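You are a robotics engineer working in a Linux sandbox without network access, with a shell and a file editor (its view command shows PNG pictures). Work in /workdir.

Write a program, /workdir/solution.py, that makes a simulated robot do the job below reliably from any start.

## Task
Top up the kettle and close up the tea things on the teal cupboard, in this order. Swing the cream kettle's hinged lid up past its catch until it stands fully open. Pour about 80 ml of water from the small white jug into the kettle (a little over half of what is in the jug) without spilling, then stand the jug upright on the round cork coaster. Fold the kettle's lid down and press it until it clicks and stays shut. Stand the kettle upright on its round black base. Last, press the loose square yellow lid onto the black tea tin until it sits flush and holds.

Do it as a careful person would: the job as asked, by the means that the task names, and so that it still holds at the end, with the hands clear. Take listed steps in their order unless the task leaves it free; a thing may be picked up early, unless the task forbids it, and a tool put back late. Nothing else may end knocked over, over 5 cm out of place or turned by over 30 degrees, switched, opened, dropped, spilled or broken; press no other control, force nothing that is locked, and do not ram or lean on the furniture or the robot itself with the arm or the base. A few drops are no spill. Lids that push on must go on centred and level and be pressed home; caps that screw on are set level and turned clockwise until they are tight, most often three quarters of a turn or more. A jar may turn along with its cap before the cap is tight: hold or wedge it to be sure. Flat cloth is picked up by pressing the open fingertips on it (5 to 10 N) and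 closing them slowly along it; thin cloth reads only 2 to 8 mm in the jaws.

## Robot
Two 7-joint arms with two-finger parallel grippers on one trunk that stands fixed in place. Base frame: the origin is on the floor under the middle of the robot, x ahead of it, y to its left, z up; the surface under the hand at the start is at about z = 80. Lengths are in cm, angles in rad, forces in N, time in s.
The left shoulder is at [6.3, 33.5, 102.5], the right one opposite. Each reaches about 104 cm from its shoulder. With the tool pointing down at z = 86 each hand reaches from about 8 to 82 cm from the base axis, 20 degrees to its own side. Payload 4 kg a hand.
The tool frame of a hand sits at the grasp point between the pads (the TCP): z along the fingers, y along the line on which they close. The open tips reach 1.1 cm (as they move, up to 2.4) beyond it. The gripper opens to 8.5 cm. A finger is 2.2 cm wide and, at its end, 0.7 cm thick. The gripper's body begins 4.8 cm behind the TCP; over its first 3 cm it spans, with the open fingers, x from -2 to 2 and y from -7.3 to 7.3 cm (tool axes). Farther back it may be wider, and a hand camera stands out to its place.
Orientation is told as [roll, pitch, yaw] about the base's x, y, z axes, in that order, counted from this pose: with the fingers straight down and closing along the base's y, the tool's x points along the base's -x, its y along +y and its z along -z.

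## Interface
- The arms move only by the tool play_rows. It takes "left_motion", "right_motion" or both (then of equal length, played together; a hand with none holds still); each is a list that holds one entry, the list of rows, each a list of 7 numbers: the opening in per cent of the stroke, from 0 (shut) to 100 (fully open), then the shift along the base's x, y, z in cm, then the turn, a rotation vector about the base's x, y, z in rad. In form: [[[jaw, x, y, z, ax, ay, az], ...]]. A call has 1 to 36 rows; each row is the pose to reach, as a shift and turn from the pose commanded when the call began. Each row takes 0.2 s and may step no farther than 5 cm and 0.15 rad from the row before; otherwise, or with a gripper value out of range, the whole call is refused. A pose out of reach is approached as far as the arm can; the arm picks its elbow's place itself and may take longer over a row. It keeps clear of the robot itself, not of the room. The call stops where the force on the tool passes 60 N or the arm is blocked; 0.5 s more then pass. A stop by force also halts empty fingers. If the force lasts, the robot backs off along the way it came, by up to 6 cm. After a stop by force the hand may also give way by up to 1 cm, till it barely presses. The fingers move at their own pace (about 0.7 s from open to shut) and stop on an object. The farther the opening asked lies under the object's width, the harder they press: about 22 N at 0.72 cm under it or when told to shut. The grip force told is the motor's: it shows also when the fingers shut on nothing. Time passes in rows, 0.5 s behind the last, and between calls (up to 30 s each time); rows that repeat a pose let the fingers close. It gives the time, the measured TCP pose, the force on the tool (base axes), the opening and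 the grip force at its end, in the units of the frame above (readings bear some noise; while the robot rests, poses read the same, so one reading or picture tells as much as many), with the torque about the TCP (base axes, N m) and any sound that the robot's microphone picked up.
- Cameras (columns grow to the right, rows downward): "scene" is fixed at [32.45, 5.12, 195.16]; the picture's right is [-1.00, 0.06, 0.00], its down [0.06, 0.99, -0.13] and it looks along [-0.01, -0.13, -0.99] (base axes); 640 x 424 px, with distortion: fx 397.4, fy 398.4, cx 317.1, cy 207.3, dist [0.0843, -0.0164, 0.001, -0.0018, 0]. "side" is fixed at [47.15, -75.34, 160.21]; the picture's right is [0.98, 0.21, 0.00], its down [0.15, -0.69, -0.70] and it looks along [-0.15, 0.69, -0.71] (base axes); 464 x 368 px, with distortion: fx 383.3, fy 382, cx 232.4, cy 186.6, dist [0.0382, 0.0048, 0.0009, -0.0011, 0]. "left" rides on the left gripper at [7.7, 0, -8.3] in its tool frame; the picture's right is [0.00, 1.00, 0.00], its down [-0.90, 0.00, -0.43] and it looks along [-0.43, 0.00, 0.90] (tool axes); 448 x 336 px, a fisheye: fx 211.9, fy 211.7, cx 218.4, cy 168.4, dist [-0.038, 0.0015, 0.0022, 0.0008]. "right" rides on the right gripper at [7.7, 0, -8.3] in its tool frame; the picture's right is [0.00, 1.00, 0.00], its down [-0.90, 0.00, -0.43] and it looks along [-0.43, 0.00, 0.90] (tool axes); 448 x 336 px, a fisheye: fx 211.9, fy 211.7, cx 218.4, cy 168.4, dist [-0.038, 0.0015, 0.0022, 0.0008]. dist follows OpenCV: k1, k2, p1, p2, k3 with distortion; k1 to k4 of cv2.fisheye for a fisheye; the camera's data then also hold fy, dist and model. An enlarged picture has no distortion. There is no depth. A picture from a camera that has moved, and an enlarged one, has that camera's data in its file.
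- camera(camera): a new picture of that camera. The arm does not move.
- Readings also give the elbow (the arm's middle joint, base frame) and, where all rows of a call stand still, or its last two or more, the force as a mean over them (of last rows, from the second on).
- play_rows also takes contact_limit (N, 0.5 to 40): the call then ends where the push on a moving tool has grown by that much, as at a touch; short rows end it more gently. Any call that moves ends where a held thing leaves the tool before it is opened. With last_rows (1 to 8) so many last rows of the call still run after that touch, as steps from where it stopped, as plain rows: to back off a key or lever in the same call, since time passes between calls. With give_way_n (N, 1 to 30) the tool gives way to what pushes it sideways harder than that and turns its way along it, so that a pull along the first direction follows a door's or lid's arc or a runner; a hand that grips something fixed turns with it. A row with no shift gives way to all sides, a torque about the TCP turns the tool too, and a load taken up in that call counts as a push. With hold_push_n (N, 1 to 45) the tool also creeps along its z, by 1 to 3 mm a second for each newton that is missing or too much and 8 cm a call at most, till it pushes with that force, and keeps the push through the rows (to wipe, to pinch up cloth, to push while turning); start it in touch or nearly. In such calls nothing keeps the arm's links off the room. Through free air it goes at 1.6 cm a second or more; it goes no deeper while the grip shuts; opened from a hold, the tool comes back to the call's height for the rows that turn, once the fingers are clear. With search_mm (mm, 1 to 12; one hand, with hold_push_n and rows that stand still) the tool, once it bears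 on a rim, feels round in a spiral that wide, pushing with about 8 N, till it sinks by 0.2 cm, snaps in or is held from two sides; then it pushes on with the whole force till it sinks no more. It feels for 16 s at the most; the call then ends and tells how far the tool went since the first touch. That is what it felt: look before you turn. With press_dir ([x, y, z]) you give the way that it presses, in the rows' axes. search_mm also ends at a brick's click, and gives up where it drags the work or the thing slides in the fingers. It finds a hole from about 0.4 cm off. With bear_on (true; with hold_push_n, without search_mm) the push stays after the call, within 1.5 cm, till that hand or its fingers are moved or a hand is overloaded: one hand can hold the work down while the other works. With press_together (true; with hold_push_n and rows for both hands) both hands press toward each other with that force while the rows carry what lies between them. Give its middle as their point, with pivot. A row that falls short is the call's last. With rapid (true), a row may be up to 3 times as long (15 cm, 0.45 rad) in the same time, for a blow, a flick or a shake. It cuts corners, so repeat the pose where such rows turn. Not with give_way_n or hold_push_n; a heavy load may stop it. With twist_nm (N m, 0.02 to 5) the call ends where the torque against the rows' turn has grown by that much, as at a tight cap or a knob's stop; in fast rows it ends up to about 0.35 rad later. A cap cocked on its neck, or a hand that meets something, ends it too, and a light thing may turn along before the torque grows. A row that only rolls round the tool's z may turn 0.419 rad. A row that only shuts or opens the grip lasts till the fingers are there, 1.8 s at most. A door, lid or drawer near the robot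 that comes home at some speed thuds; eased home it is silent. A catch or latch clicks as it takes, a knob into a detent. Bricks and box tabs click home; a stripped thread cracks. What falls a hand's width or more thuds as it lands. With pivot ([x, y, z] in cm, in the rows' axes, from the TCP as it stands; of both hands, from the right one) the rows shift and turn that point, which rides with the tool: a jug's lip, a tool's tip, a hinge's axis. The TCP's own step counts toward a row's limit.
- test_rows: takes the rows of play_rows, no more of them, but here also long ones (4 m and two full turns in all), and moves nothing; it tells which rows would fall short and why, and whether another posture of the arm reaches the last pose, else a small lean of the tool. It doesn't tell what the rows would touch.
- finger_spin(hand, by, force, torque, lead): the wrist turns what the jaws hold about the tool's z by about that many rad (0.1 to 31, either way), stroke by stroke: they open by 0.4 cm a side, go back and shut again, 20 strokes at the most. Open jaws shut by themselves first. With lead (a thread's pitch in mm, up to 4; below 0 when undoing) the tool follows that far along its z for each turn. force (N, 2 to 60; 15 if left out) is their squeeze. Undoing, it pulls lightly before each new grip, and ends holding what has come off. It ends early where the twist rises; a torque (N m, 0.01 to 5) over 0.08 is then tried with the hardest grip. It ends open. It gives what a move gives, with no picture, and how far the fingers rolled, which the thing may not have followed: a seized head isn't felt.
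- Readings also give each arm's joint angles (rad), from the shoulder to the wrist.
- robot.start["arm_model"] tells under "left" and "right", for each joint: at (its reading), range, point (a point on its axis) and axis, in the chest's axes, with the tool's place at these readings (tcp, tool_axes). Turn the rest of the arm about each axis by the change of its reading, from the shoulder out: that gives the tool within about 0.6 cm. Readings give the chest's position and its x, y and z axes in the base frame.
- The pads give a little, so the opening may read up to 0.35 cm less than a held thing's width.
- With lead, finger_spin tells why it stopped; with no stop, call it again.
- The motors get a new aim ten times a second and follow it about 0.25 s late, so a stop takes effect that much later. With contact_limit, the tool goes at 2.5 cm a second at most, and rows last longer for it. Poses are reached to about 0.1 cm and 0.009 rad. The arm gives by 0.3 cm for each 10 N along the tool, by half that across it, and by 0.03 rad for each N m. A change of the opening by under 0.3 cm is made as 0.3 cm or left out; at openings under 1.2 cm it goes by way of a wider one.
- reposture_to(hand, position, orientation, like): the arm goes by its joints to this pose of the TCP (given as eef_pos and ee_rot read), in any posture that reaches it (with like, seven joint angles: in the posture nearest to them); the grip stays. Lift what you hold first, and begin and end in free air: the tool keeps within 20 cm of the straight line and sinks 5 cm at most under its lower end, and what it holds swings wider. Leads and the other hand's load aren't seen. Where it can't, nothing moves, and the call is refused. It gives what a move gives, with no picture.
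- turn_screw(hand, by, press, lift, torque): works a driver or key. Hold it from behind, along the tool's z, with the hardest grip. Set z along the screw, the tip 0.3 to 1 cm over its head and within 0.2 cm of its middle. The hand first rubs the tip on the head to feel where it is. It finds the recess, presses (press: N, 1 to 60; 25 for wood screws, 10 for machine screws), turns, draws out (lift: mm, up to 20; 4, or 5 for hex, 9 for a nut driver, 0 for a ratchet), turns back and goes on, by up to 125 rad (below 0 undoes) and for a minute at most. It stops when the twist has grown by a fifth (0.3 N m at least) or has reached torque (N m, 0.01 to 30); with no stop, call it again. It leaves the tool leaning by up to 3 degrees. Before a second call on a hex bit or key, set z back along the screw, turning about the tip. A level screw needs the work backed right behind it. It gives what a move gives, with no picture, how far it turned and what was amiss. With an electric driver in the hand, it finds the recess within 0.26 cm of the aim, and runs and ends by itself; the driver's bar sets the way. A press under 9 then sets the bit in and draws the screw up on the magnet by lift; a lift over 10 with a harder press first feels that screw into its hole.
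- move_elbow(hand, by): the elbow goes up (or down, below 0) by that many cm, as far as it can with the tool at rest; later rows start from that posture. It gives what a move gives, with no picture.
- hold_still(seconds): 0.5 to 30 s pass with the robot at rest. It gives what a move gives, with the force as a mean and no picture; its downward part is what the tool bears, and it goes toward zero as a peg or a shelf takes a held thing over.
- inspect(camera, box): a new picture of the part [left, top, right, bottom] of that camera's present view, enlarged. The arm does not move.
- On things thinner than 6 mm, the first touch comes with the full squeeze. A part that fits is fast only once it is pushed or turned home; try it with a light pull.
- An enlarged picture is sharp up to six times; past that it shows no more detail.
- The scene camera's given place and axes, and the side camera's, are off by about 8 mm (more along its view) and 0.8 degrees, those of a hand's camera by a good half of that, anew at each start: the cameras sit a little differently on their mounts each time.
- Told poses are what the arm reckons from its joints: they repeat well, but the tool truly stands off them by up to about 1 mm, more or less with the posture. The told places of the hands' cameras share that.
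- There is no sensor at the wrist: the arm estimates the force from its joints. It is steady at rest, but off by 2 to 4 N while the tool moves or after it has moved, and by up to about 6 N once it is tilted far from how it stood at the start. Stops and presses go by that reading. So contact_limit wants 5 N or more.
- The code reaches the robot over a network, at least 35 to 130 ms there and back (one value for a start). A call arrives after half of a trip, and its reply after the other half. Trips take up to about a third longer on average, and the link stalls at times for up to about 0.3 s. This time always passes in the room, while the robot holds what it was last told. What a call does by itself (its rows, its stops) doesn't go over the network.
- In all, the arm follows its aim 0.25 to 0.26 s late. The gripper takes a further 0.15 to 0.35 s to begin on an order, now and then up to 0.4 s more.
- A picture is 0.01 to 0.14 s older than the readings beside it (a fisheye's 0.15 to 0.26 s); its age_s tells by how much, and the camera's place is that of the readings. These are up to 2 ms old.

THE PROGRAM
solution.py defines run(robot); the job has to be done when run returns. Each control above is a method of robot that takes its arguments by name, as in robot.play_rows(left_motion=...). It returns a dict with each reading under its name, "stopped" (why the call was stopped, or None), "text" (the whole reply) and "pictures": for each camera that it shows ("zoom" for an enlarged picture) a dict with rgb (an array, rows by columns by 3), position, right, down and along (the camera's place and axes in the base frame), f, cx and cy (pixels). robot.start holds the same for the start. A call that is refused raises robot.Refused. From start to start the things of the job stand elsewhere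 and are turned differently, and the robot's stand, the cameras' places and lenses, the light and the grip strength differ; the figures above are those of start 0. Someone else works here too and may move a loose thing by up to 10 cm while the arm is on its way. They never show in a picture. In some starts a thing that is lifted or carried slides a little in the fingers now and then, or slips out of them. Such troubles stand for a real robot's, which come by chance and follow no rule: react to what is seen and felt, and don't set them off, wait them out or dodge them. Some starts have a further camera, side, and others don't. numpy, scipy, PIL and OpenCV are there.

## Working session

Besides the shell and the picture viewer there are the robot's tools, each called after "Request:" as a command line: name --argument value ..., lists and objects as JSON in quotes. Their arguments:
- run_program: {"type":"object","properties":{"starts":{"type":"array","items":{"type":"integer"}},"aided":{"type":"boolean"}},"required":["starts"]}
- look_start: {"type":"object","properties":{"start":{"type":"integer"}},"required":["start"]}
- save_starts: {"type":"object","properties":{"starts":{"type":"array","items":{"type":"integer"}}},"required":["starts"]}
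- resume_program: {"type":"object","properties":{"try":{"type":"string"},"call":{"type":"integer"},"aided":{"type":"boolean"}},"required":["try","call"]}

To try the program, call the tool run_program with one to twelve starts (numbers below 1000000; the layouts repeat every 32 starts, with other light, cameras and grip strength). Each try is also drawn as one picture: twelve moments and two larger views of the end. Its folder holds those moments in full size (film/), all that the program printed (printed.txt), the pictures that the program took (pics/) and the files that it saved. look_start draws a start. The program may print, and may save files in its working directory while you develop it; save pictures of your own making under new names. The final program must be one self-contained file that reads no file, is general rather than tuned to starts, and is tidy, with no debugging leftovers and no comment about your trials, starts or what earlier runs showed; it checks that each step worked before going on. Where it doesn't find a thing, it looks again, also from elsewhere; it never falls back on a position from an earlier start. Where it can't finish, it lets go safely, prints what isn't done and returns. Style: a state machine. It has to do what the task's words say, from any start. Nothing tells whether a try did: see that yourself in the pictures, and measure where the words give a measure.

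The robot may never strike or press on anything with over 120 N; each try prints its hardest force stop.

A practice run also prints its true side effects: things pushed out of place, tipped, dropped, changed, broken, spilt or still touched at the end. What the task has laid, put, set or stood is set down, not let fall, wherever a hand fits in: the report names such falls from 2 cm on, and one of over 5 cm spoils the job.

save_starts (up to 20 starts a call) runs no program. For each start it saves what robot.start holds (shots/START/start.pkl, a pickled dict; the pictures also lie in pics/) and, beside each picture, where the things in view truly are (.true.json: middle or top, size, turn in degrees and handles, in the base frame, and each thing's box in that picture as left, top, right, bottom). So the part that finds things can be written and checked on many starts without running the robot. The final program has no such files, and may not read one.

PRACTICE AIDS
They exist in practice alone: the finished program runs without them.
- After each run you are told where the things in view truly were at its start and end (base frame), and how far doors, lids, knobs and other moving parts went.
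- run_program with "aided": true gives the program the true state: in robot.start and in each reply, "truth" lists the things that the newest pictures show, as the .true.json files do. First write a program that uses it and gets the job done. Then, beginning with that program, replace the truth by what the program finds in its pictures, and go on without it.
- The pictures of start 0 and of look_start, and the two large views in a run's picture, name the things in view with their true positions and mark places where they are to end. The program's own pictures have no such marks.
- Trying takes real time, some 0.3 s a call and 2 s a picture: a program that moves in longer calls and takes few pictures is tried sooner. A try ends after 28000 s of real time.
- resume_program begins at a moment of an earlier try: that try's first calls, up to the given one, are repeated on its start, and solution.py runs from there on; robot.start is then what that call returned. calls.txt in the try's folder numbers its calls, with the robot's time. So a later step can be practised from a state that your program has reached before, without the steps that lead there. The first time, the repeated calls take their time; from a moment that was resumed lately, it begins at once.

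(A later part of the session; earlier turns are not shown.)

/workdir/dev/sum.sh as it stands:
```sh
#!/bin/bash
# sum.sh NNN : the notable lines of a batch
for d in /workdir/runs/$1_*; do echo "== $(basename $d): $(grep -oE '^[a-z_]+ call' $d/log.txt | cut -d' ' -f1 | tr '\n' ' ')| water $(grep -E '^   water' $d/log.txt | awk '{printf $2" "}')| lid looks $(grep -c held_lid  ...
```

Request:
run_program --starts '[109,110,111,113,115,116,117,118,119]' --aided true

```text
start 109: the program ran to its end; ended at 475 s after 203 calls; force stops 0; side effects: none; picture: runs/036_start109/film.png
truly, at the start (base frame, cm): kettle lid middle [58.3, -9.8, 99.9], turned to -0.0 degrees (shut 0.0, open 82.0); milk jug middle [33.6, 5.5, 85.0], turned 26.0 degrees; kettle middle [57.5, -7.1, 89.8], turned 108.0 degrees; coaster middle [30.7, 22.8, 80.3], turned 6.0 degrees; electric kettle base top [51.9, -34.6, 81.7], turned -81.0 degrees; tea tin middle [60.8, 23.9, 85.6], turned -81.0 degrees; lid middle [46.0, 27.0, 80.9], turned 0.0 degrees; teaspoon middle [35.0, 37.0, 80.7], turned 10.0 degrees
truly, at the end (base frame, cm): kettle lid middle [52.1, -35.0, 101.5], turned to -0.0 degrees (shut 0.0, open 82.0); milk jug middle [31.9, 21.5, 85.6], turned -53.0 degrees; kettle middle [50.9, -37.5, 91.4], turned -113.0 degrees; coaster middle [30.7, 22.7, 80.3], turned 6.0 degrees; electric kettle base top [51.9, -34.6, 81.7], turned -81.0 degrees; tea tin middle [60.7, 23.9, 85.6], turned -81.0 degrees; kettle switch middle [41.1, -35.9, 83.8], turned to 0.0 degrees (shut 0.0, open 14.0); kettle plug middle [66.8, -46.0, 98.0], turned -90.0 degrees; teaspoon middle [35.0, 37.0, 80.7], turned 10.0 degrees; dial middle [57.0, 38.0, 84.8], turned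 to 0.0 degrees (shut 0.0, open 355.0); kettle cord middle [59.2, -49.0, 86.1]; lid middle [60.7, 23.9, 90.7], turned -81.0 degrees; kettle base middle [51.9, -34.6, 81.1], turned -171.0 degrees; kitchen timer middle [57.0, 38.0, 81.7], turned -90.0 degrees; teapot middle [39.6, 75.0, 91.9], turned 0.0 degrees
truly, parts that move: kettle lid turns from 0 (shut) to 82 (open) degrees: -0 at the start, -0 to 82 on the way, -0 at the end; dial turns from 0 (shut) to 355 (open) degrees: 0 at the start, 0 to 0 on the way, 0 at the end; kettle switch turns from 0 (shut) to 14 (open) degrees: -0 at the start, -0 to -0 on the way, 0 at the end; left tea cupboard door turns from 0 (shut) to 108 (open) degrees: 0 at the start, 0 to 0 on the way, 0 at the end

start 110: the program ran to its end; ended at 585 s after 242 calls; force stops 0; side effects: none; picture: runs/036_start110/film.png
truly, at the start (base frame, cm): kettle lid middle [45.3, -14.6, 99.9], turned to -0.0 degrees (shut 0.0, open 82.0); milk jug middle [31.5, 3.7, 85.0], turned 143.0 degrees; kettle middle [42.5, -14.5, 89.8], turned -179.0 degrees; coaster middle [48.7, 4.0, 80.3], turned 5.0 degrees; electric kettle base top [45.1, -43.1, 81.7], turned 91.0 degrees; tea tin middle [62.9, 19.0, 85.6], turned 75.0 degrees; kettle switch middle [39.9, -4.9, 82.2], turned to -0.0 degrees (shut 0.0, open 14.0); lid middle [46.0, 27.0, 80.9], turned 0.0 degrees
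truly, at the end (base frame, cm): kettle lid middle [45.2, -43.4, 101.5], turned to -0.0 degrees (shut 0.0, open 82.0); milk jug middle [47.1, 4.2, 85.6], turned 178.0 degrees; kettle middle [44.4, -46.0, 91.4], turned -106.0 degrees; coaster middle [48.7, 4.0, 80.3], turned 5.0 degrees; electric kettle base top [45.1, -43.1, 81.7], turned 91.0 degrees; tea tin middle [62.9, 19.0, 85.6], turned 75.0 degrees; kettle switch middle [34.4, -45.8, 83.8], turned to 0.0 degrees (shut 0.0, open 14.0); kettle plug middle [66.8, -46.0, 98.0], turned -90.0 degrees; kettle cord middle [56.2, -40.4, 86.4]; teaspoon middle [35.0, 37.0, 80.7], turned 10.0 degrees; kettle base middle [45.1, -43.1, 81.1], turned 1.0 degrees; dial middle [57.0, 38.0, 84.8], turned to 0.0 degrees (shut 0.0, open 355.0); lid middle [46.0, 27.0, 80.9], turned 0.0 degrees; kitchen timer middle [57.0, 38.0, 81.7], turned -90.0 degrees; teapot middle [39.6, 75.0, 91.9], turned 0.0 degrees
truly, parts that move: kettle lid turns from 0 (shut) to 82 (open) degrees: -0 at the start, -0 to 82 on the way, -0 at the end; kettle switch turns from 0 (shut) to 14 (open) degrees: -0 at the start, -0 to -0 on the way, 0 at the end; dial turns from 0 (shut) to 355 (open) degrees: 0 at the start, 0 to 0 on the way, 0 at the end
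set_lid: found no way to carry the yellow lid
set_lid: found no way to carry the yellow lid
set_lid: found no way to carry the yellow lid
set_lid: found no way to carry the yellow lid
set_lid: found no way to carry the yellow lid
set_lid: found no way to carry the yellow lid
set_lid: found no way to carry the yellow lid
Not done: pressing the lid onto the tin; the last check

start 111: the program ran to its end; ended at 400 s after 169 calls; force stops 0; side effects: none; picture: runs/036_start111/film.png
truly, at the start (base frame, cm): kettle lid middle [35.4, -9.5, 99.9], turned to -0.0 degrees (shut 0.0, open 82.0); milk jug middle [45.5, 10.2, 85.0], turned -165.0 degrees; kettle middle [38.0, -10.5, 89.8], turned -21.0 degrees; coaster middle [32.4, 25.6, 80.3], turned 173.0 degrees; electric kettle base top [38.6, -37.6, 81.7], turned 16.0 degrees; tea tin middle [57.9, -0.3, 85.6], turned -100.0 degrees; kettle switch middle [36.9, -20.4, 82.2], turned to -0.0 degrees (shut 0.0, open 14.0); lid middle [46.0, 27.0, 80.9], turned 0.0 degrees; kettle base middle [38.6, -37.6, 81.1], turned -74.0 degrees
truly, at the end (base frame, cm): kettle lid middle [38.8, -37.5, 101.5], turned to -0.0 degrees (shut 0.0, open 82.0); milk jug middle [30.8, 26.6, 85.6], turned 147.0 degrees; kettle middle [38.6, -40.3, 91.4], turned -92.0 degrees; coaster middle [32.4, 25.6, 80.3], turned 173.0 degrees; tea tin middle [58.0, -0.3, 85.6], turned -100.0 degrees; kettle switch middle [28.8, -42.3, 83.8], turned to 0.0 degrees (shut 0.0, open 14.0); kettle plug middle [66.8, -46.0, 98.0], turned -90.0 degrees; kettle base middle [38.6, -37.6, 81.1], turned -74.0 degrees; teaspoon middle [35.0, 37.0, 80.7], turned 10.0 degrees; dial middle [57.0, 38.0, 84.8], turned to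 0.0 degrees (shut 0.0, open 355.0); kettle cord middle [58.0, -41.2, 85.2]; kitchen timer middle [57.0, 38.0, 81.7], turned -90.0 degrees; teapot middle [39.6, 75.0, 91.9], turned 0.0 degrees
truly, parts that move: kettle lid turns from 0 (shut) to 82 (open) degrees: -0 at the start, -0 to 82 on the way, -0 at the end; kettle switch turns from 0 (shut) to 14 (open) degrees: -0 at the start, -0 to -0 on the way, 0 at the end; dial turns from 0 (shut) to 355 (open) degrees: 0 at the start, 0 to 0 on the way, 0 at the end; left tea cupboard door turns from 0 (shut) to 108 (open) degrees: 0 at the start, 0 to 0 on the way, 0 at the end

start 113: the program ran to its end; ended at 439 s after 189 calls; force stops 0; side effects: none; picture: runs/036_start113/film.png
truly, at the start (base frame, cm): kettle lid middle [52.0, -3.5, 99.9], turned to -0.0 degrees (shut 0.0, open 82.0); milk jug middle [35.8, 12.0, 85.0], turned 0.0 degrees; kettle middle [54.8, -3.7, 89.8], turned -3.0 degrees; coaster middle [33.0, 23.6, 80.3], turned -65.0 degrees; electric kettle base top [56.0, -33.7, 81.7], turned 75.0 degrees; tea tin middle [56.8, 11.6, 85.6], turned -169.0 degrees; kettle switch middle [56.8, -13.4, 82.2], turned to -0.0 degrees (shut 0.0, open 14.0); lid middle [46.0, 32.0, 80.9], turned 0.0 degrees; kettle cord middle [61.4, -30.1, 89.3]
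truly, at the end (base frame, cm): kettle lid middle [55.9, -33.8, 101.5], turned to -0.0 degrees (shut 0.0, open 82.0); milk jug middle [31.7, 24.9, 85.6], turned 138.0 degrees; kettle middle [55.7, -36.6, 91.4], turned -93.0 degrees; coaster middle [33.0, 23.6, 80.3], turned -65.0 degrees; electric kettle base top [55.8, -32.9, 81.7], turned 81.0 degrees; tea tin middle [56.8, 11.6, 85.6], turned -169.0 degrees; kettle plug middle [66.8, -41.0, 98.0], turned -90.0 degrees; kettle switch middle [45.9, -38.4, 83.8], turned to 0.0 degrees (shut 0.0, open 14.0); teaspoon middle [35.0, 42.0, 80.7], turned 10.0 degrees; dial middle [57.0, 43.0, 84.8], turned to 0.0 degrees (shut 0.0, open 355.0); kettle cord middle [61.9, -30.9, 87.5]; kitchen timer middle [57.0, 43.0, 81.7], turned -90.0 degrees; kettle base middle [55.8, -32.9, 81.1], turned -9.0 degrees; lid middle [56.8, 11.6, 90.7], turned -79.0 degrees
truly, parts that move: kettle lid turns from 0 (shut) to 82 (open) degrees: -0 at the start, -0 to 82 on the way, -0 at the end; kettle switch turns from 0 (shut) to 14 (open) degrees: -0 at the start, -0 to -0 on the way, 0 at the end; dial turns from 0 (shut) to 355 (open) degrees: 0 at the start, 0 to 0 on the way, 0 at the end; left tea cupboard door turns from 0 (shut) to 108 (open) degrees: 0 at the start, 0 to 0 on the way, 0 at the end

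start 115: the program ran to its end; ended at 442 s after 184 calls; force stops 0; side effects: none; picture: runs/036_start115/film.png
truly, at the start (base frame, cm): kettle lid middle [55.8, -12.8, 99.9], turned to -0.0 degrees (shut 0.0, open 82.0); milk jug middle [32.9, 1.4, 85.0], turned -102.0 degrees; kettle middle [53.2, -11.8, 89.8], turned 159.0 degrees; coaster middle [31.3, 24.8, 80.3], turned -96.0 degrees; electric kettle base top [40.2, -36.6, 81.7], turned -58.0 degrees; tea tin middle [56.4, 17.7, 85.6], turned 100.0 degrees; lid middle [46.0, 27.0, 80.9], turned 0.0 degrees; kettle switch middle [54.3, -1.9, 82.2], turned to -0.0 degrees (shut 0.0, open 14.0)
truly, at the end (base frame, cm): kettle lid middle [40.4, -36.7, 101.5], turned to -0.0 degrees (shut 0.0, open 82.0); milk jug middle [30.2, 26.4, 85.6], turned 126.0 degrees; kettle middle [39.7, -39.4, 91.4], turned -103.0 degrees; coaster middle [31.3, 24.8, 80.3], turned -96.0 degrees; electric kettle base top [40.2, -36.6, 81.7], turned -58.0 degrees; tea tin middle [56.5, 17.7, 85.6], turned 100.0 degrees; kettle switch middle [29.8, -39.6, 83.8], turned to 0.0 degrees (shut 0.0, open 14.0); kettle plug middle [66.8, -46.0, 98.0], turned -90.0 degrees; kettle cord middle [56.1, -47.3, 85.9]; kettle base middle [40.2, -36.6, 81.1], turned -148.0 degrees; teaspoon middle [35.0, 37.0, 80.7], turned 10.0 degrees; dial middle [57.0, 38.0, 84.8], turned to 0.0 degrees (shut 0.0, open 355.0); lid middle [56.5, 17.7, 90.8], turned 10.0 degrees; kitchen timer middle [57.0, 38.0, 81.7], turned -90.0 degrees; teapot middle [39.6, 75.0, 91.9], turned 0.0 degrees
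truly, parts that move: kettle lid turns from 0 (shut) to 82 (open) degrees: -0 at the start, -0 to 82 on the way, -0 at the end; kettle switch turns from 0 (shut) to 14 (open) degrees: -0 at the start, -0 to -0 on the way, 0 at the end; dial turns from 0 (shut) to 355 (open) degrees: 0 at the start, 0 to 0 on the way, 0 at the end; left tea cupboard door turns from 0 (shut) to 108 (open) degrees: 0 at the start, 0 to 0 on the way, 0 at the end

start 116: the program ran to its end; ended at 497 s after 206 calls; force stops 0; side effects: none; picture: runs/036_start116/film.png
truly, at the start (base frame, cm): kettle lid middle [52.7, -1.1, 99.9], turned to -0.0 degrees (shut 0.0, open 82.0); milk jug middle [33.5, 1.2, 85.0], turned -45.0 degrees; kettle middle [52.5, 1.7, 89.8], turned 95.0 degrees; coaster middle [35.0, 18.9, 80.3], turned 46.0 degrees; electric kettle base top [52.4, -30.6, 81.7], turned 62.0 degrees; tea tin middle [61.5, 25.5, 85.6], turned -10.0 degrees; lid middle [46.0, 32.0, 80.9], turned 0.0 degrees
truly, at the end (base frame, cm): kettle lid middle [52.5, -30.9, 101.5], turned to -0.0 degrees (shut 0.0, open 82.0); milk jug middle [33.2, 19.0, 85.6], turned -178.0 degrees; kettle middle [52.7, -28.1, 91.4], turned 87.0 degrees; coaster middle [35.0, 18.9, 80.3], turned 46.0 degrees; electric kettle base top [52.4, -30.8, 81.7], turned 62.0 degrees; tea tin middle [61.6, 25.4, 85.6], turned -10.0 degrees; kettle plug middle [66.8, -41.0, 98.0], turned -90.0 degrees; teaspoon middle [35.0, 42.0, 80.7], turned 10.0 degrees; dial middle [57.0, 43.0, 84.8], turned to 0.0 degrees (shut 0.0, open 355.0); lid middle [61.6, 25.4, 90.7], turned -100.0 degrees; kitchen timer middle [57.0, 43.0, 81.7], turned -90.0 degrees; kettle base middle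 [52.4, -30.8, 81.1], turned -28.0 degrees; kettle cord middle [63.1, -31.6, 85.3]; kettle switch middle [62.5, -26.2, 83.8], turned to 0.0 degrees (shut 0.0, open 14.0)
truly, parts that move: kettle lid turns from 0 (shut) to 82 (open) degrees: -0 at the start, -0 to 82 on the way, -0 at the end; dial turns from 0 (shut) to 355 (open) degrees: 0 at the start, 0 to 0 on the way, 0 at the end; kettle switch turns from 0 (shut) to 14 (open) degrees: -0 at the start, -0 to -0 on the way, 0 at the end; left tea cupboard door turns from 0 (shut) to 108 (open) degrees: 0 at the start, 0 to 0 on the way, 0 at the end
arrange: the jug has slid in the fingers

start 117: the program ran to its end; ended at 420 s after 178 calls; force stops 0; side effects: none; picture: runs/036_start117/film.png
truly, at the start (base frame, cm): kettle lid middle [53.9, -7.1, 99.9], turned to -0.0 degrees (shut 0.0, open 82.0); milk jug middle [35.8, -12.7, 85.0], turned 102.0 degrees; kettle middle [56.4, -5.8, 89.8], turned 28.0 degrees; coaster middle [33.6, 20.0, 80.3], turned 159.0 degrees; electric kettle base top [54.7, -42.3, 81.7], turned 94.0 degrees; tea tin middle [60.0, 27.9, 85.6], turned 77.0 degrees
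truly, at the end (base frame, cm): kettle lid middle [54.6, -42.9, 101.5], turned to -0.0 degrees (shut 0.0, open 82.0); milk jug middle [31.9, 19.8, 85.6], turned -173.0 degrees; kettle middle [54.3, -45.7, 91.4], turned -96.0 degrees; coaster middle [33.6, 20.0, 80.3], turned 159.0 degrees; electric kettle base top [54.7, -42.3, 81.7], turned 94.0 degrees; tea tin middle [60.0, 27.9, 85.6], turned 77.0 degrees; kettle switch middle [44.4, -47.1, 83.8], turned to 0.0 degrees (shut 0.0, open 14.0); kettle plug middle [66.8, -46.0, 98.0], turned -90.0 degrees; teaspoon middle [35.0, 37.0, 80.7], turned 10.0 degrees; lid middle [60.0, 27.9, 90.7], turned -103.0 degrees; dial middle [57.0, 38.0, 84.8], turned to 0.0 degrees (shut 0.0, open 355.0); kettle cord middle [61.3, -37.6, 85.7]; kettle base middle [54.7, -42.3, 81.1], turned 4.0 degrees; kitchen timer middle [57.0, 38.0, 81.7], turned -90.0 degrees; teapot middle [39.6, 75.0, 91.9], turned 0.0 degrees
truly, parts that move: kettle lid turns from 0 (shut) to 82 (open) degrees: -0 at the start, -0 to 82 on the way, -0 at the end; dial turns from 0 (shut) to 355 (open) degrees: 0 at the start, 0 to 0 on the way, 0 at the end; kettle switch turns from 0 (shut) to 14 (open) degrees: -0 at the start, -0 to -0 on the way, 0 at the end; right tea cupboard door turns from 0 (shut) to 108 (open) degrees: 0 at the start, 0 to 0 on the way, 0 at the end; left tea cupboard door turns from 0 (shut) to 108 (open) degrees: 0 at the start, 0 to 0 on the way, 0 at the end

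start 118: the program ran to its end; ended at 466 s after 195 calls; force stops 0; side effects: none; picture: runs/036_start118/film.png
truly, at the start (base frame, cm): kettle lid middle [58.7, -2.5, 99.9], turned to -0.0 degrees (shut 0.0, open 82.0); milk jug middle [32.9, -6.8, 85.0], turned 99.0 degrees; kettle middle [57.5, 0.0, 89.8], turned 117.0 degrees; coaster middle [31.4, 23.1, 80.3], turned -177.0 degrees; electric kettle base top [52.0, -29.6, 81.7], turned 56.0 degrees; tea tin middle [59.9, 20.6, 85.6], turned 97.0 degrees; lid middle [46.0, 32.0, 80.9], turned 0.0 degrees
truly, at the end (base frame, cm): kettle lid middle [52.1, -30.0, 101.5], turned to -0.0 degrees (shut 0.0, open 82.0); milk jug middle [30.5, 24.6, 85.6], turned 126.0 degrees; kettle middle [51.2, -32.6, 91.4], turned -108.0 degrees; coaster middle [31.4, 23.1, 80.3], turned -177.0 degrees; electric kettle base top [52.0, -29.6, 81.7], turned 56.0 degrees; tea tin middle [60.0, 20.6, 85.6], turned 97.0 degrees; kettle plug middle [66.8, -41.0, 98.0], turned -90.0 degrees; kettle switch middle [41.2, -32.0, 83.8], turned to 0.0 degrees (shut 0.0, open 14.0); teaspoon middle [35.0, 42.0, 80.7], turned 10.0 degrees; dial middle [57.0, 43.0, 84.8], turned to 0.0 degrees (shut 0.0, open 355.0); kitchen timer middle [57.0, 43.0, 81.7], turned -90.0 degrees; lid middle [60.0, 20.6, 90.7], turned -83.0 degrees; kettle base middle [52.0, -29.6, 81.1], turned -34.0 degrees; kettle cord middle [62.6, -31.0, 86.0]
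truly, parts that move: kettle lid turns from 0 (shut) to 82 (open) degrees: -0 at the start, -0 to 82 on the way, -0 at the end; dial turns from 0 (shut) to 355 (open) degrees: 0 at the start, 0 to 0 on the way, 0 at the end; kettle switch turns from 0 (shut) to 14 (open) degrees: -0 at the start, -0 to -0 on the way, 0 at the end; left tea cupboard door turns from 0 (shut) to 108 (open) degrees: 0 at the start, 0 to 0 on the way, 0 at the end

start 119: the program ran to its end; ended at 592 s after 193 calls; force stops 0; side effects: none; picture: runs/036_start119/film.png
truly, at the start (base frame, cm): kettle lid middle [46.3, -14.9, 99.9], turned to -0.0 degrees (shut 0.0, open 82.0); milk jug middle [40.1, 0.8, 85.0], turned -11.0 degrees; kettle middle [49.1, -15.0, 89.8], turned 0.0 degrees; coaster middle [34.6, 18.4, 80.3], turned -79.0 degrees; electric kettle base top [37.7, -38.7, 81.7], turned -2.0 degrees; tea tin middle [54.7, 8.6, 85.6], turned 174.0 degrees; lid middle [46.0, 22.0, 80.9], turned 0.0 degrees; kettle switch middle [51.5, -24.7, 82.2], turned to -0.0 degrees (shut 0.0, open 14.0); kettle base middle [37.7, -38.7, 81.1], turned -92.0 degrees
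truly, at the end (base frame, cm): kettle lid middle [51.4, -15.0, 105.6], turned to 82.0 degrees (shut 0.0, open 82.0); milk jug middle [29.1, -7.7, 85.0], turned 135.0 degrees; kettle middle [49.2, -15.1, 89.8], turned 0.0 degrees; coaster middle [34.6, 18.4, 80.3], turned -79.0 degrees; electric kettle base top [37.7, -38.7, 81.7], turned -2.0 degrees; tea tin middle [54.7, 8.6, 85.6], turned 174.0 degrees; kettle plug middle [66.8, -51.0, 98.0], turned -90.0 degrees; kettle base middle [37.7, -38.7, 81.1], turned -92.0 degrees; kettle cord middle [57.4, -45.8, 85.6]; teaspoon middle [35.0, 32.0, 80.7], turned 10.0 degrees; teapot middle [39.6, 70.0, 91.9], turned 0.0 degrees; dial middle [57.0, 33.0, 84.8], turned to 0.0 degrees (shut 0.0, open 355.0); kitchen timer middle [57.0, 33.0, 81.7], turned -90.0 degrees; kettle switch middle [51.7, -24.7, 82.2], turned to 0.0 degrees (shut 0.0, open 14.0); lid middle [46.0, 22.0, 80.9], turned 0.0 degrees
truly, parts that move: kettle lid turns from 0 (shut) to 82 (open) degrees: -0 at the start, -0 to 82 on the way, 82 at the end; kettle switch turns from 0 (shut) to 14 (open) degrees: -0 at the start, -0 to -0 on the way, 0 at the end; dial turns from 0 (shut) to 355 (open) degrees: 0 at the start, 0 to 0 on the way, 0 at the end
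pour: the left hand did not get where it should (it fell short)
arrange: found no way to bring the kettle within reach
arrange: the jug is hidden
arrange: found no way to bring the kettle within reach
arrange: found no way to bring the kettle within reach
arrange: found no way to bring the kettle within reach
Not done: opening the kettle and pouring the water; standing the jug on the coaster; shutting the kettle; standing the kettle on its base; pressing the lid onto the tin; the last check
```

```bash
cd /workdir; dev/sum.sh 036 | grep -v "^set_lid\|^arrange\|^pour:\|^Not"; cat runs/036_start119/log.txt | cut -c1-230 | sed -n 1,75p
```

```text
== 036_start109: survey arrange arrange arrange open_lid take_jug pour set_jug check_jug close_lid move_kettle check_kettle set_lid press_lid review | water 141 57 | lid looks 6
== 036_start110: survey arrange arrange open_lid take_jug pour set_jug check_jug close_lid move_kettle check_kettle set_lid recover survey set_lid recover survey set_lid recover survey set_lid recover survey set_lid recover survey set_lid recover survey set_lid recover survey recover | water 140 57 | lid looks 0
  TROUBLE found no way to carry the yellow lid
  TROUBLE found no way to carry the yellow lid
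  TROUBLE found no way to carry the yellow lid
  TROUBLE found no way to carry the yellow lid
  TROUBLE found no way to carry the yellow lid
  TROUBLE found no way to carry the yellow lid
  TROUBLE found no way to carry the yellow lid
== 036_start111: survey arrange arrange open_lid take_jug pour set_jug check_jug close_lid move_kettle check_kettle set_lid press_lid review | water 140 59 | lid looks 3
== 036_start113: survey arrange arrange open_lid take_jug pour set_jug check_jug close_lid move_kettle check_kettle set_lid press_lid review | water 140 60 | lid looks 6
   033 l correction_base (56.1 -33.6 80.0 y161 t0) s0.81/25 err [ 0.36 -0.84  0.  ] y0 true tilt 0 !!
== 036_start115: survey arrange arrange arrange open_lid take_jug pour set_jug check_jug close_lid move_kettle check_kettle set_lid press_lid review | water 138 57 | lid looks 3
== 036_start116: survey arrange recover survey arrange arrange open_lid take_jug pour set_jug check_jug close_lid move_kettle check_kettle set_lid press_lid review | water 140 60 | lid looks 3
  TROUBLE the jug has slid in the fingers
== 036_start117: survey arrange arrange open_lid take_jug pour set_jug check_jug close_lid move_kettle check_kettle set_lid press_lid review | water 139 58 | lid looks 3
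== 036_start118: survey arrange arrange arrange open_lid take_jug pour set_jug check_jug close_lid move_kettle check_kettle set_lid press_lid review | water 139 58 | lid looks 3
== 036_start119: survey arrange arrange open_lid take_jug pour recover survey arrange recover survey arrange recover survey arrange recover survey arrange recover survey arrange recover survey recover | water 140 | lid looks 0
  TROUBLE the left hand did not get where it should (it fell short)
   024 r study_jug (41.9 -14.5 80.0 y55 t0) s0.75/8 err [13.87 -5.34  0.  ] y-80 true tilt 0 !!
  TROUBLE found no way to bring the kettle within reach
  TROUBLE the jug is hidden
   034 r study_jug (42.9 -12.5 80.0 y-117 t0) s0.91/11 err [13.   -6.37  0.  ] y108 true tilt 0 !!
  TROUBLE found no way to bring the kettle within reach
   040 r study_jug (42.5 -13.1 80.0 y-104 t0) s0.91/11 err [12.96 -7.13  0.  ] y121 true tilt 0 !!
  TROUBLE found no way to bring the kettle within reach
   046 r study_jug (42.4 -13.3 80.0 y-100 t0) s0.90/10 err [13.   -7.37  0.  ] y125 true tilt 0 !!
  TROUBLE found no way to bring the kettle within reach
survey call 0 t0
arrange call 23 t42
   008 l study_jug (38.3 1.1 80.0 y-11 t0) s0.97/94 err [-0.06 -0.07  0.  ] y0 true tilt 0
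   water 140
   009 l study_kettle (46.0 -15.0 80.0 y0 t0) s0.91/98 err [-0.02  0.01  0.  ] y0 true tilt 0
   010 l correction_jug (38.1 1.2 80.0 y-11 t0) s0.99/79 err [-0.2   0.02 -0.  ] y-0 true tilt 0
   011 l held_jug (38.1 1.2 81.8 y-11 t1) moved 0.2/1 gap 6.16 s0.98/73 err [-0.18  0.12 -0.18] y-0 true tilt 0
   012 l held_jug (30.4 -2.0 82.0 y150 t0) moved 0.0/0 gap 6.16 s0.99/73 err [ 0.06  0.02 -0.16] y-0 true tilt 1
arrange call 44 t116
   013 l study_jug (30.4 -2.0 80.0 y150 t0) s0.96/82 err [-0.   -0.01  0.  ] y0 true tilt 0
   014 l study_kettle (46.0 -15.0 80.0 y0 t0) s0.93/96 err [-0.03  0.02  0.  ] y0 true tilt 0
open_lid call 51 t130
   015 r correction_kettle (46.1 -15.1 80.0 y0 t0) s0.96/102 err [ 0.09 -0.05  0.  ] y0 true tilt 0
   016 r study_kettle (46.2 -15.1 80.0 y0 t0) s0.92/124 err [ 0.08 -0.    0.  ] y0 true tilt 0
   017 r study_coaster (34.7 18.4 80.0 y108 t0) s1.00/48 err [ 0.06 -0.01  0.  ] y0 true tilt 0
take_jug call 66 t165
   018 l correction_jug (30.3 -2.0 80.0 y150 t0) s0.95/102 err [-0.04 -0.03  0.  ] y-0 true tilt 0
   019 l held_jug (30.3 -2.0 81.9 y150 t0) moved 0.1/1 gap 7.07 s0.96/65 err [ 0.02 -0.03 -0.02] y-0 true tilt 0
pour call 74 t184
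     ~ 75 left hand out of reach, approached as far as the arm can: row 26 (row 26: the arm would meet the robot's body; short by 1.9 cm and 0.087 rad)
  TROUBLE the left hand did not get where it should (it fell short)
recover call 75 t192
survey call 85 t222
arrange call 98 t241
   024 r study_jug (41.9 -14.5 80.0 y55 t0) s0.75/8 err [13.87 -5.34  0.  ] y-80 true tilt 0 !!
   025 r study_kettle (46.1 -15.0 80.0 y0 t0) s0.90/128 err [0.03 0.08 0.  ] y0 true tilt 0
  TROUBLE found no way to bring the kettle within reach
recover call 104 t268
survey call 104 t268
arrange call 118 t318
  TROUBLE the jug is hidden
recover call 120 t341
survey call 120 t341
arrange call 134 t366
   034 r study_jug (42.9 -12.5 80.0 y-117 t0) s0.91/11 err [13.   -6.37  0.  ] y108 true tilt 0 !!
   035 r study_kettle (46.1 -15.1 80.0 y0 t0) s0.90/129 err [0.05 0.07 0.  ] y0 true tilt 0
  TROUBLE found no way to bring the kettle within reach
recover call 141 t393
survey call 141 t393
arrange call 154 t442
   040 r study_jug (42.5 -13.1 80.0 y-104 t0) s0.91/11 err [12.96 -7.13  0.  ] y121 true tilt 0 !!
   041 r study_kettle (46.1 -15.1 80.0 y0 t0) s0.92/125 err [0.02 0.04 0.  ] y0 true tilt 0
  TROUBLE found no way to bring the kettle within reach
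recover call 161 t469
survey call 161 t469
arrange call 174 t518
   046 r study_jug (42.4 -13.3 80.0 y-100 t0) s0.90/10 err [13.   -7.37  0.  ] y125 true tilt 0 !!
   047 r study_kettle (46.1 -15.1 80.0 y0 t0) s0.90/129 err [0.05 0.07 0.  ] y0 true tilt 0
  TROUBLE found no way to bring the kettle within reach
recover call 181 t544
survey call 181 t544
recover call 193 t592
```

View /workdir/runs/036_start119/film.png

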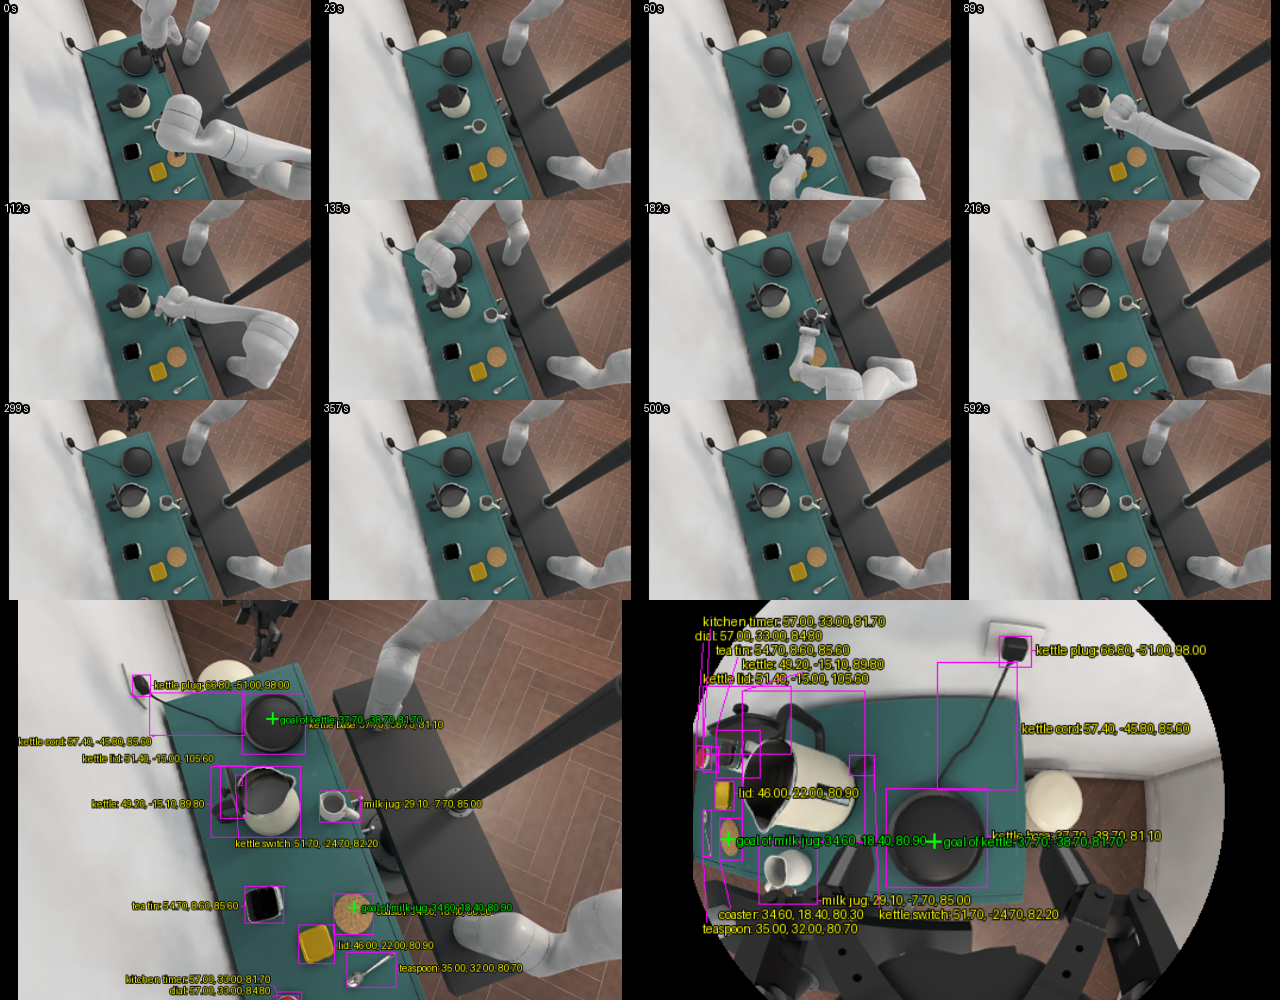

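```bash
cd /workdir; sed -n 72,80p runs/036_start119/calls.txt | cut -c1-400; ls runs/036_start119 | head -70 | tr '\n' ' '; cat dev/vt.py | head -40; ls dev
```

```text
72 181.7 s play_rows
73 183.7 s play_rows
74 183.8 s inspect
75 192.3 s play_rows
76 199.8 s play_rows
77 202.2 s play_rows
78 205.1 s play_rows
79 206.4 s play_rows
80 208.4 s play_rows
calls.txt film film.png log.txt pic000_finger.pkl pic001_finger.pkl pic002_finger.pkl pic003_finger.pkl pic004_survey.pkl pic005_survey.pkl pic006_survey.pkl pic007_survey.pkl pic008_study_jug.pkl pic009_study_kettle.pkl pic010_correction_jug.pkl pic011_held_jug.pkl pic012_held_jug.pkl pic013_study_jug.pkl pic014_study_kettle.pkl pic015_correction_kettle.pkl pic016_study_kettle.pkl pic017_study_coaster.pkl pic018_correction_jug.pkl pic019_held_jug.pkl pic020_survey.pkl pic021_survey.pkl pic022_survey.pkl pic023_survey.pkl pic024_study_jug.pkl pic025_study_kettle.pkl pic026_survey.pkl pic027_survey.pkl pic028_survey.pkl pic029_survey.pkl pic030_survey.pkl pic031_survey.pkl pic032_survey.pkl pic033_survey.pkl pic034_study_jug.pkl pic035_study_kettle.pkl pic036_survey.pkl pic037_survey.pkl pic038_survey.pkl pic039_survey.pkl pic040_study_jug.pkl pic041_study_kettle.pkl pic042_survey.pkl pic043_survey.pkl pic044_survey.pkl pic045_survey.pkl pic046_study_jug.pkl pic047_study_kettle.pkl pic048_survey.pkl pic049_survey.pkl pic050_survey.pkl pic051_survey.pkl pics printed.txt solution.py state000.pkl state023.pkl state044.pkl state051.pkl state066.pkl state074.pkl state075.pkl state085.pkl state098.pkl state104.pkl state118.pkl # offline vision test helpers
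import sys,os,glob,pickle,time
import numpy as np, cv2
np.set_printoptions(precision=2,suppress=True,linewidth=200)
exec(''.join(open(f).read() for f in sorted(glob.glob('/workdir/src/[a-h]_*.py'))))
_a=open('/workdir/dev/spy.py').read(); exec(_a[_a.index('def pp('):_a.index('#END_TRUTH')])
_s=pickle.load(open(glob.glob('/workdir/shots/*/start.pkl')[0],'rb'))
ARMS={h:Arm(_s['arm_model'][h],np.array(_s['chest position'])) for h in SIDES}
def ld(f): L=pickle.load(open(f,'rb')); L['f']=f; return L
def draw(L,view,items,size=448):
    im=np.ascontiguousarray(L['pic']['rgb'][...,::-1]); k=size/max(im.shape[:2]); im=cv2.resize(im,None,fx=k,fy=k,interpolation=cv2.INTER_CUBIC if k>1 else cv2.INTER_AREA)
    for pts,col in items:
        for u in (view.project(pts)+.5)*k-.5:
            if abs(u).max()<5000: cv2.circle(im,tuple(int(v) for v in np.round(u*8)),6,col,-1,cv2.LINE_AA,3)
    im=cv2.copyMakeBorder(im,0,size-im.shape[0],0,size-im.shape[1],0); cv2.putText(im,L['f'][-40:].replace('start','s').replace('pic','')[:-4].split('runs/')[-1],(3,12),0,.4,(0,0,255),1); return im
def sheet(ims,n,out='/workdir/v/a.png'):
    ims=list(ims)
    while len(ims)%n: ims.append(np.zeros_like(ims[0]))
    cv2.imwrite(out,np.vstack([np.hstack(ims[k:k+n]) for k in range(0,len(ims),n)]))
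MOUNTS=pickle.load(open('/workdir/v/mounts.pkl','rb')) if os.path.exists('/workdir/v/mounts.pkl') else {}
def mount_of(L):
    if L.get('mount') is not None: return L['mount']
    d=os.path.dirname(L['f']); k=(os.path.basename(d),L['cam'])
    if k not in MOUNTS:
        l=[x for x in map(ld,sorted(glob.glob(d+'/pic*finger.pkl'))) if x['cam']==L['cam']]; tool=l[0]['tools'][L['cam']]
        MOUNTS[k]=fit_mount([View(x['pic'],tool@CAMERA_MOUNT) for x in l],tool,CAMERA_MOUNT)
    return MOUNTS[k]
def view_of(L):
    h=L['cam']; pl=Planner(World(),ARMS); pl.joints=L['joints']; tool=L['tools'][h]
    return View(L['pic'],tool@mount_of(L),robot_pieces(pl,h,tool,L['gap'][h]))
def others_of(L,name):
    out=[]
    for n in('kettle','jug','coaster','base','lid','tin'):
        P=true_pose(L['truth'],n)
        if n!=name and P is not None: out+=pieces_of(SHAPES['open kettle' if n=='kettle' and L['open'] else n],P)
    return out
def files(pat,runs='02[013]_*'):
    fs=sorted(glob.glob(f'/workdir/runs/{runs}/pic*_{pat}.pkl'))
    return [f for f in fs if not('023_start74' in f and int(f.split('pic')[-1][:3])>24)]
__pycache__
aided.py
aided_old.py
cal.py
cord.py
dbg1.py
dbg2.py
dbg3.py
dbg4.py
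ed.py
fake.py
fit.py
go.sh
ikfit.py
lib.py
meas.py
plan_test.py
plan_test2.py
plan_test3.py
prof.py
r_go.py
r_lid.py
r_lid2.py
r_plan.py
r_pour.py
run_aided.py
show.py
spy.py
stats1.py
sum.sh
t_meas.py
t_mount.py
t_one.py
t_over.py
t_shape.py
t_stock.py
vt.py
x1.py
x2.py
x3.py
x4.py
x5.py
x6.py
x7.py
x8.py
```

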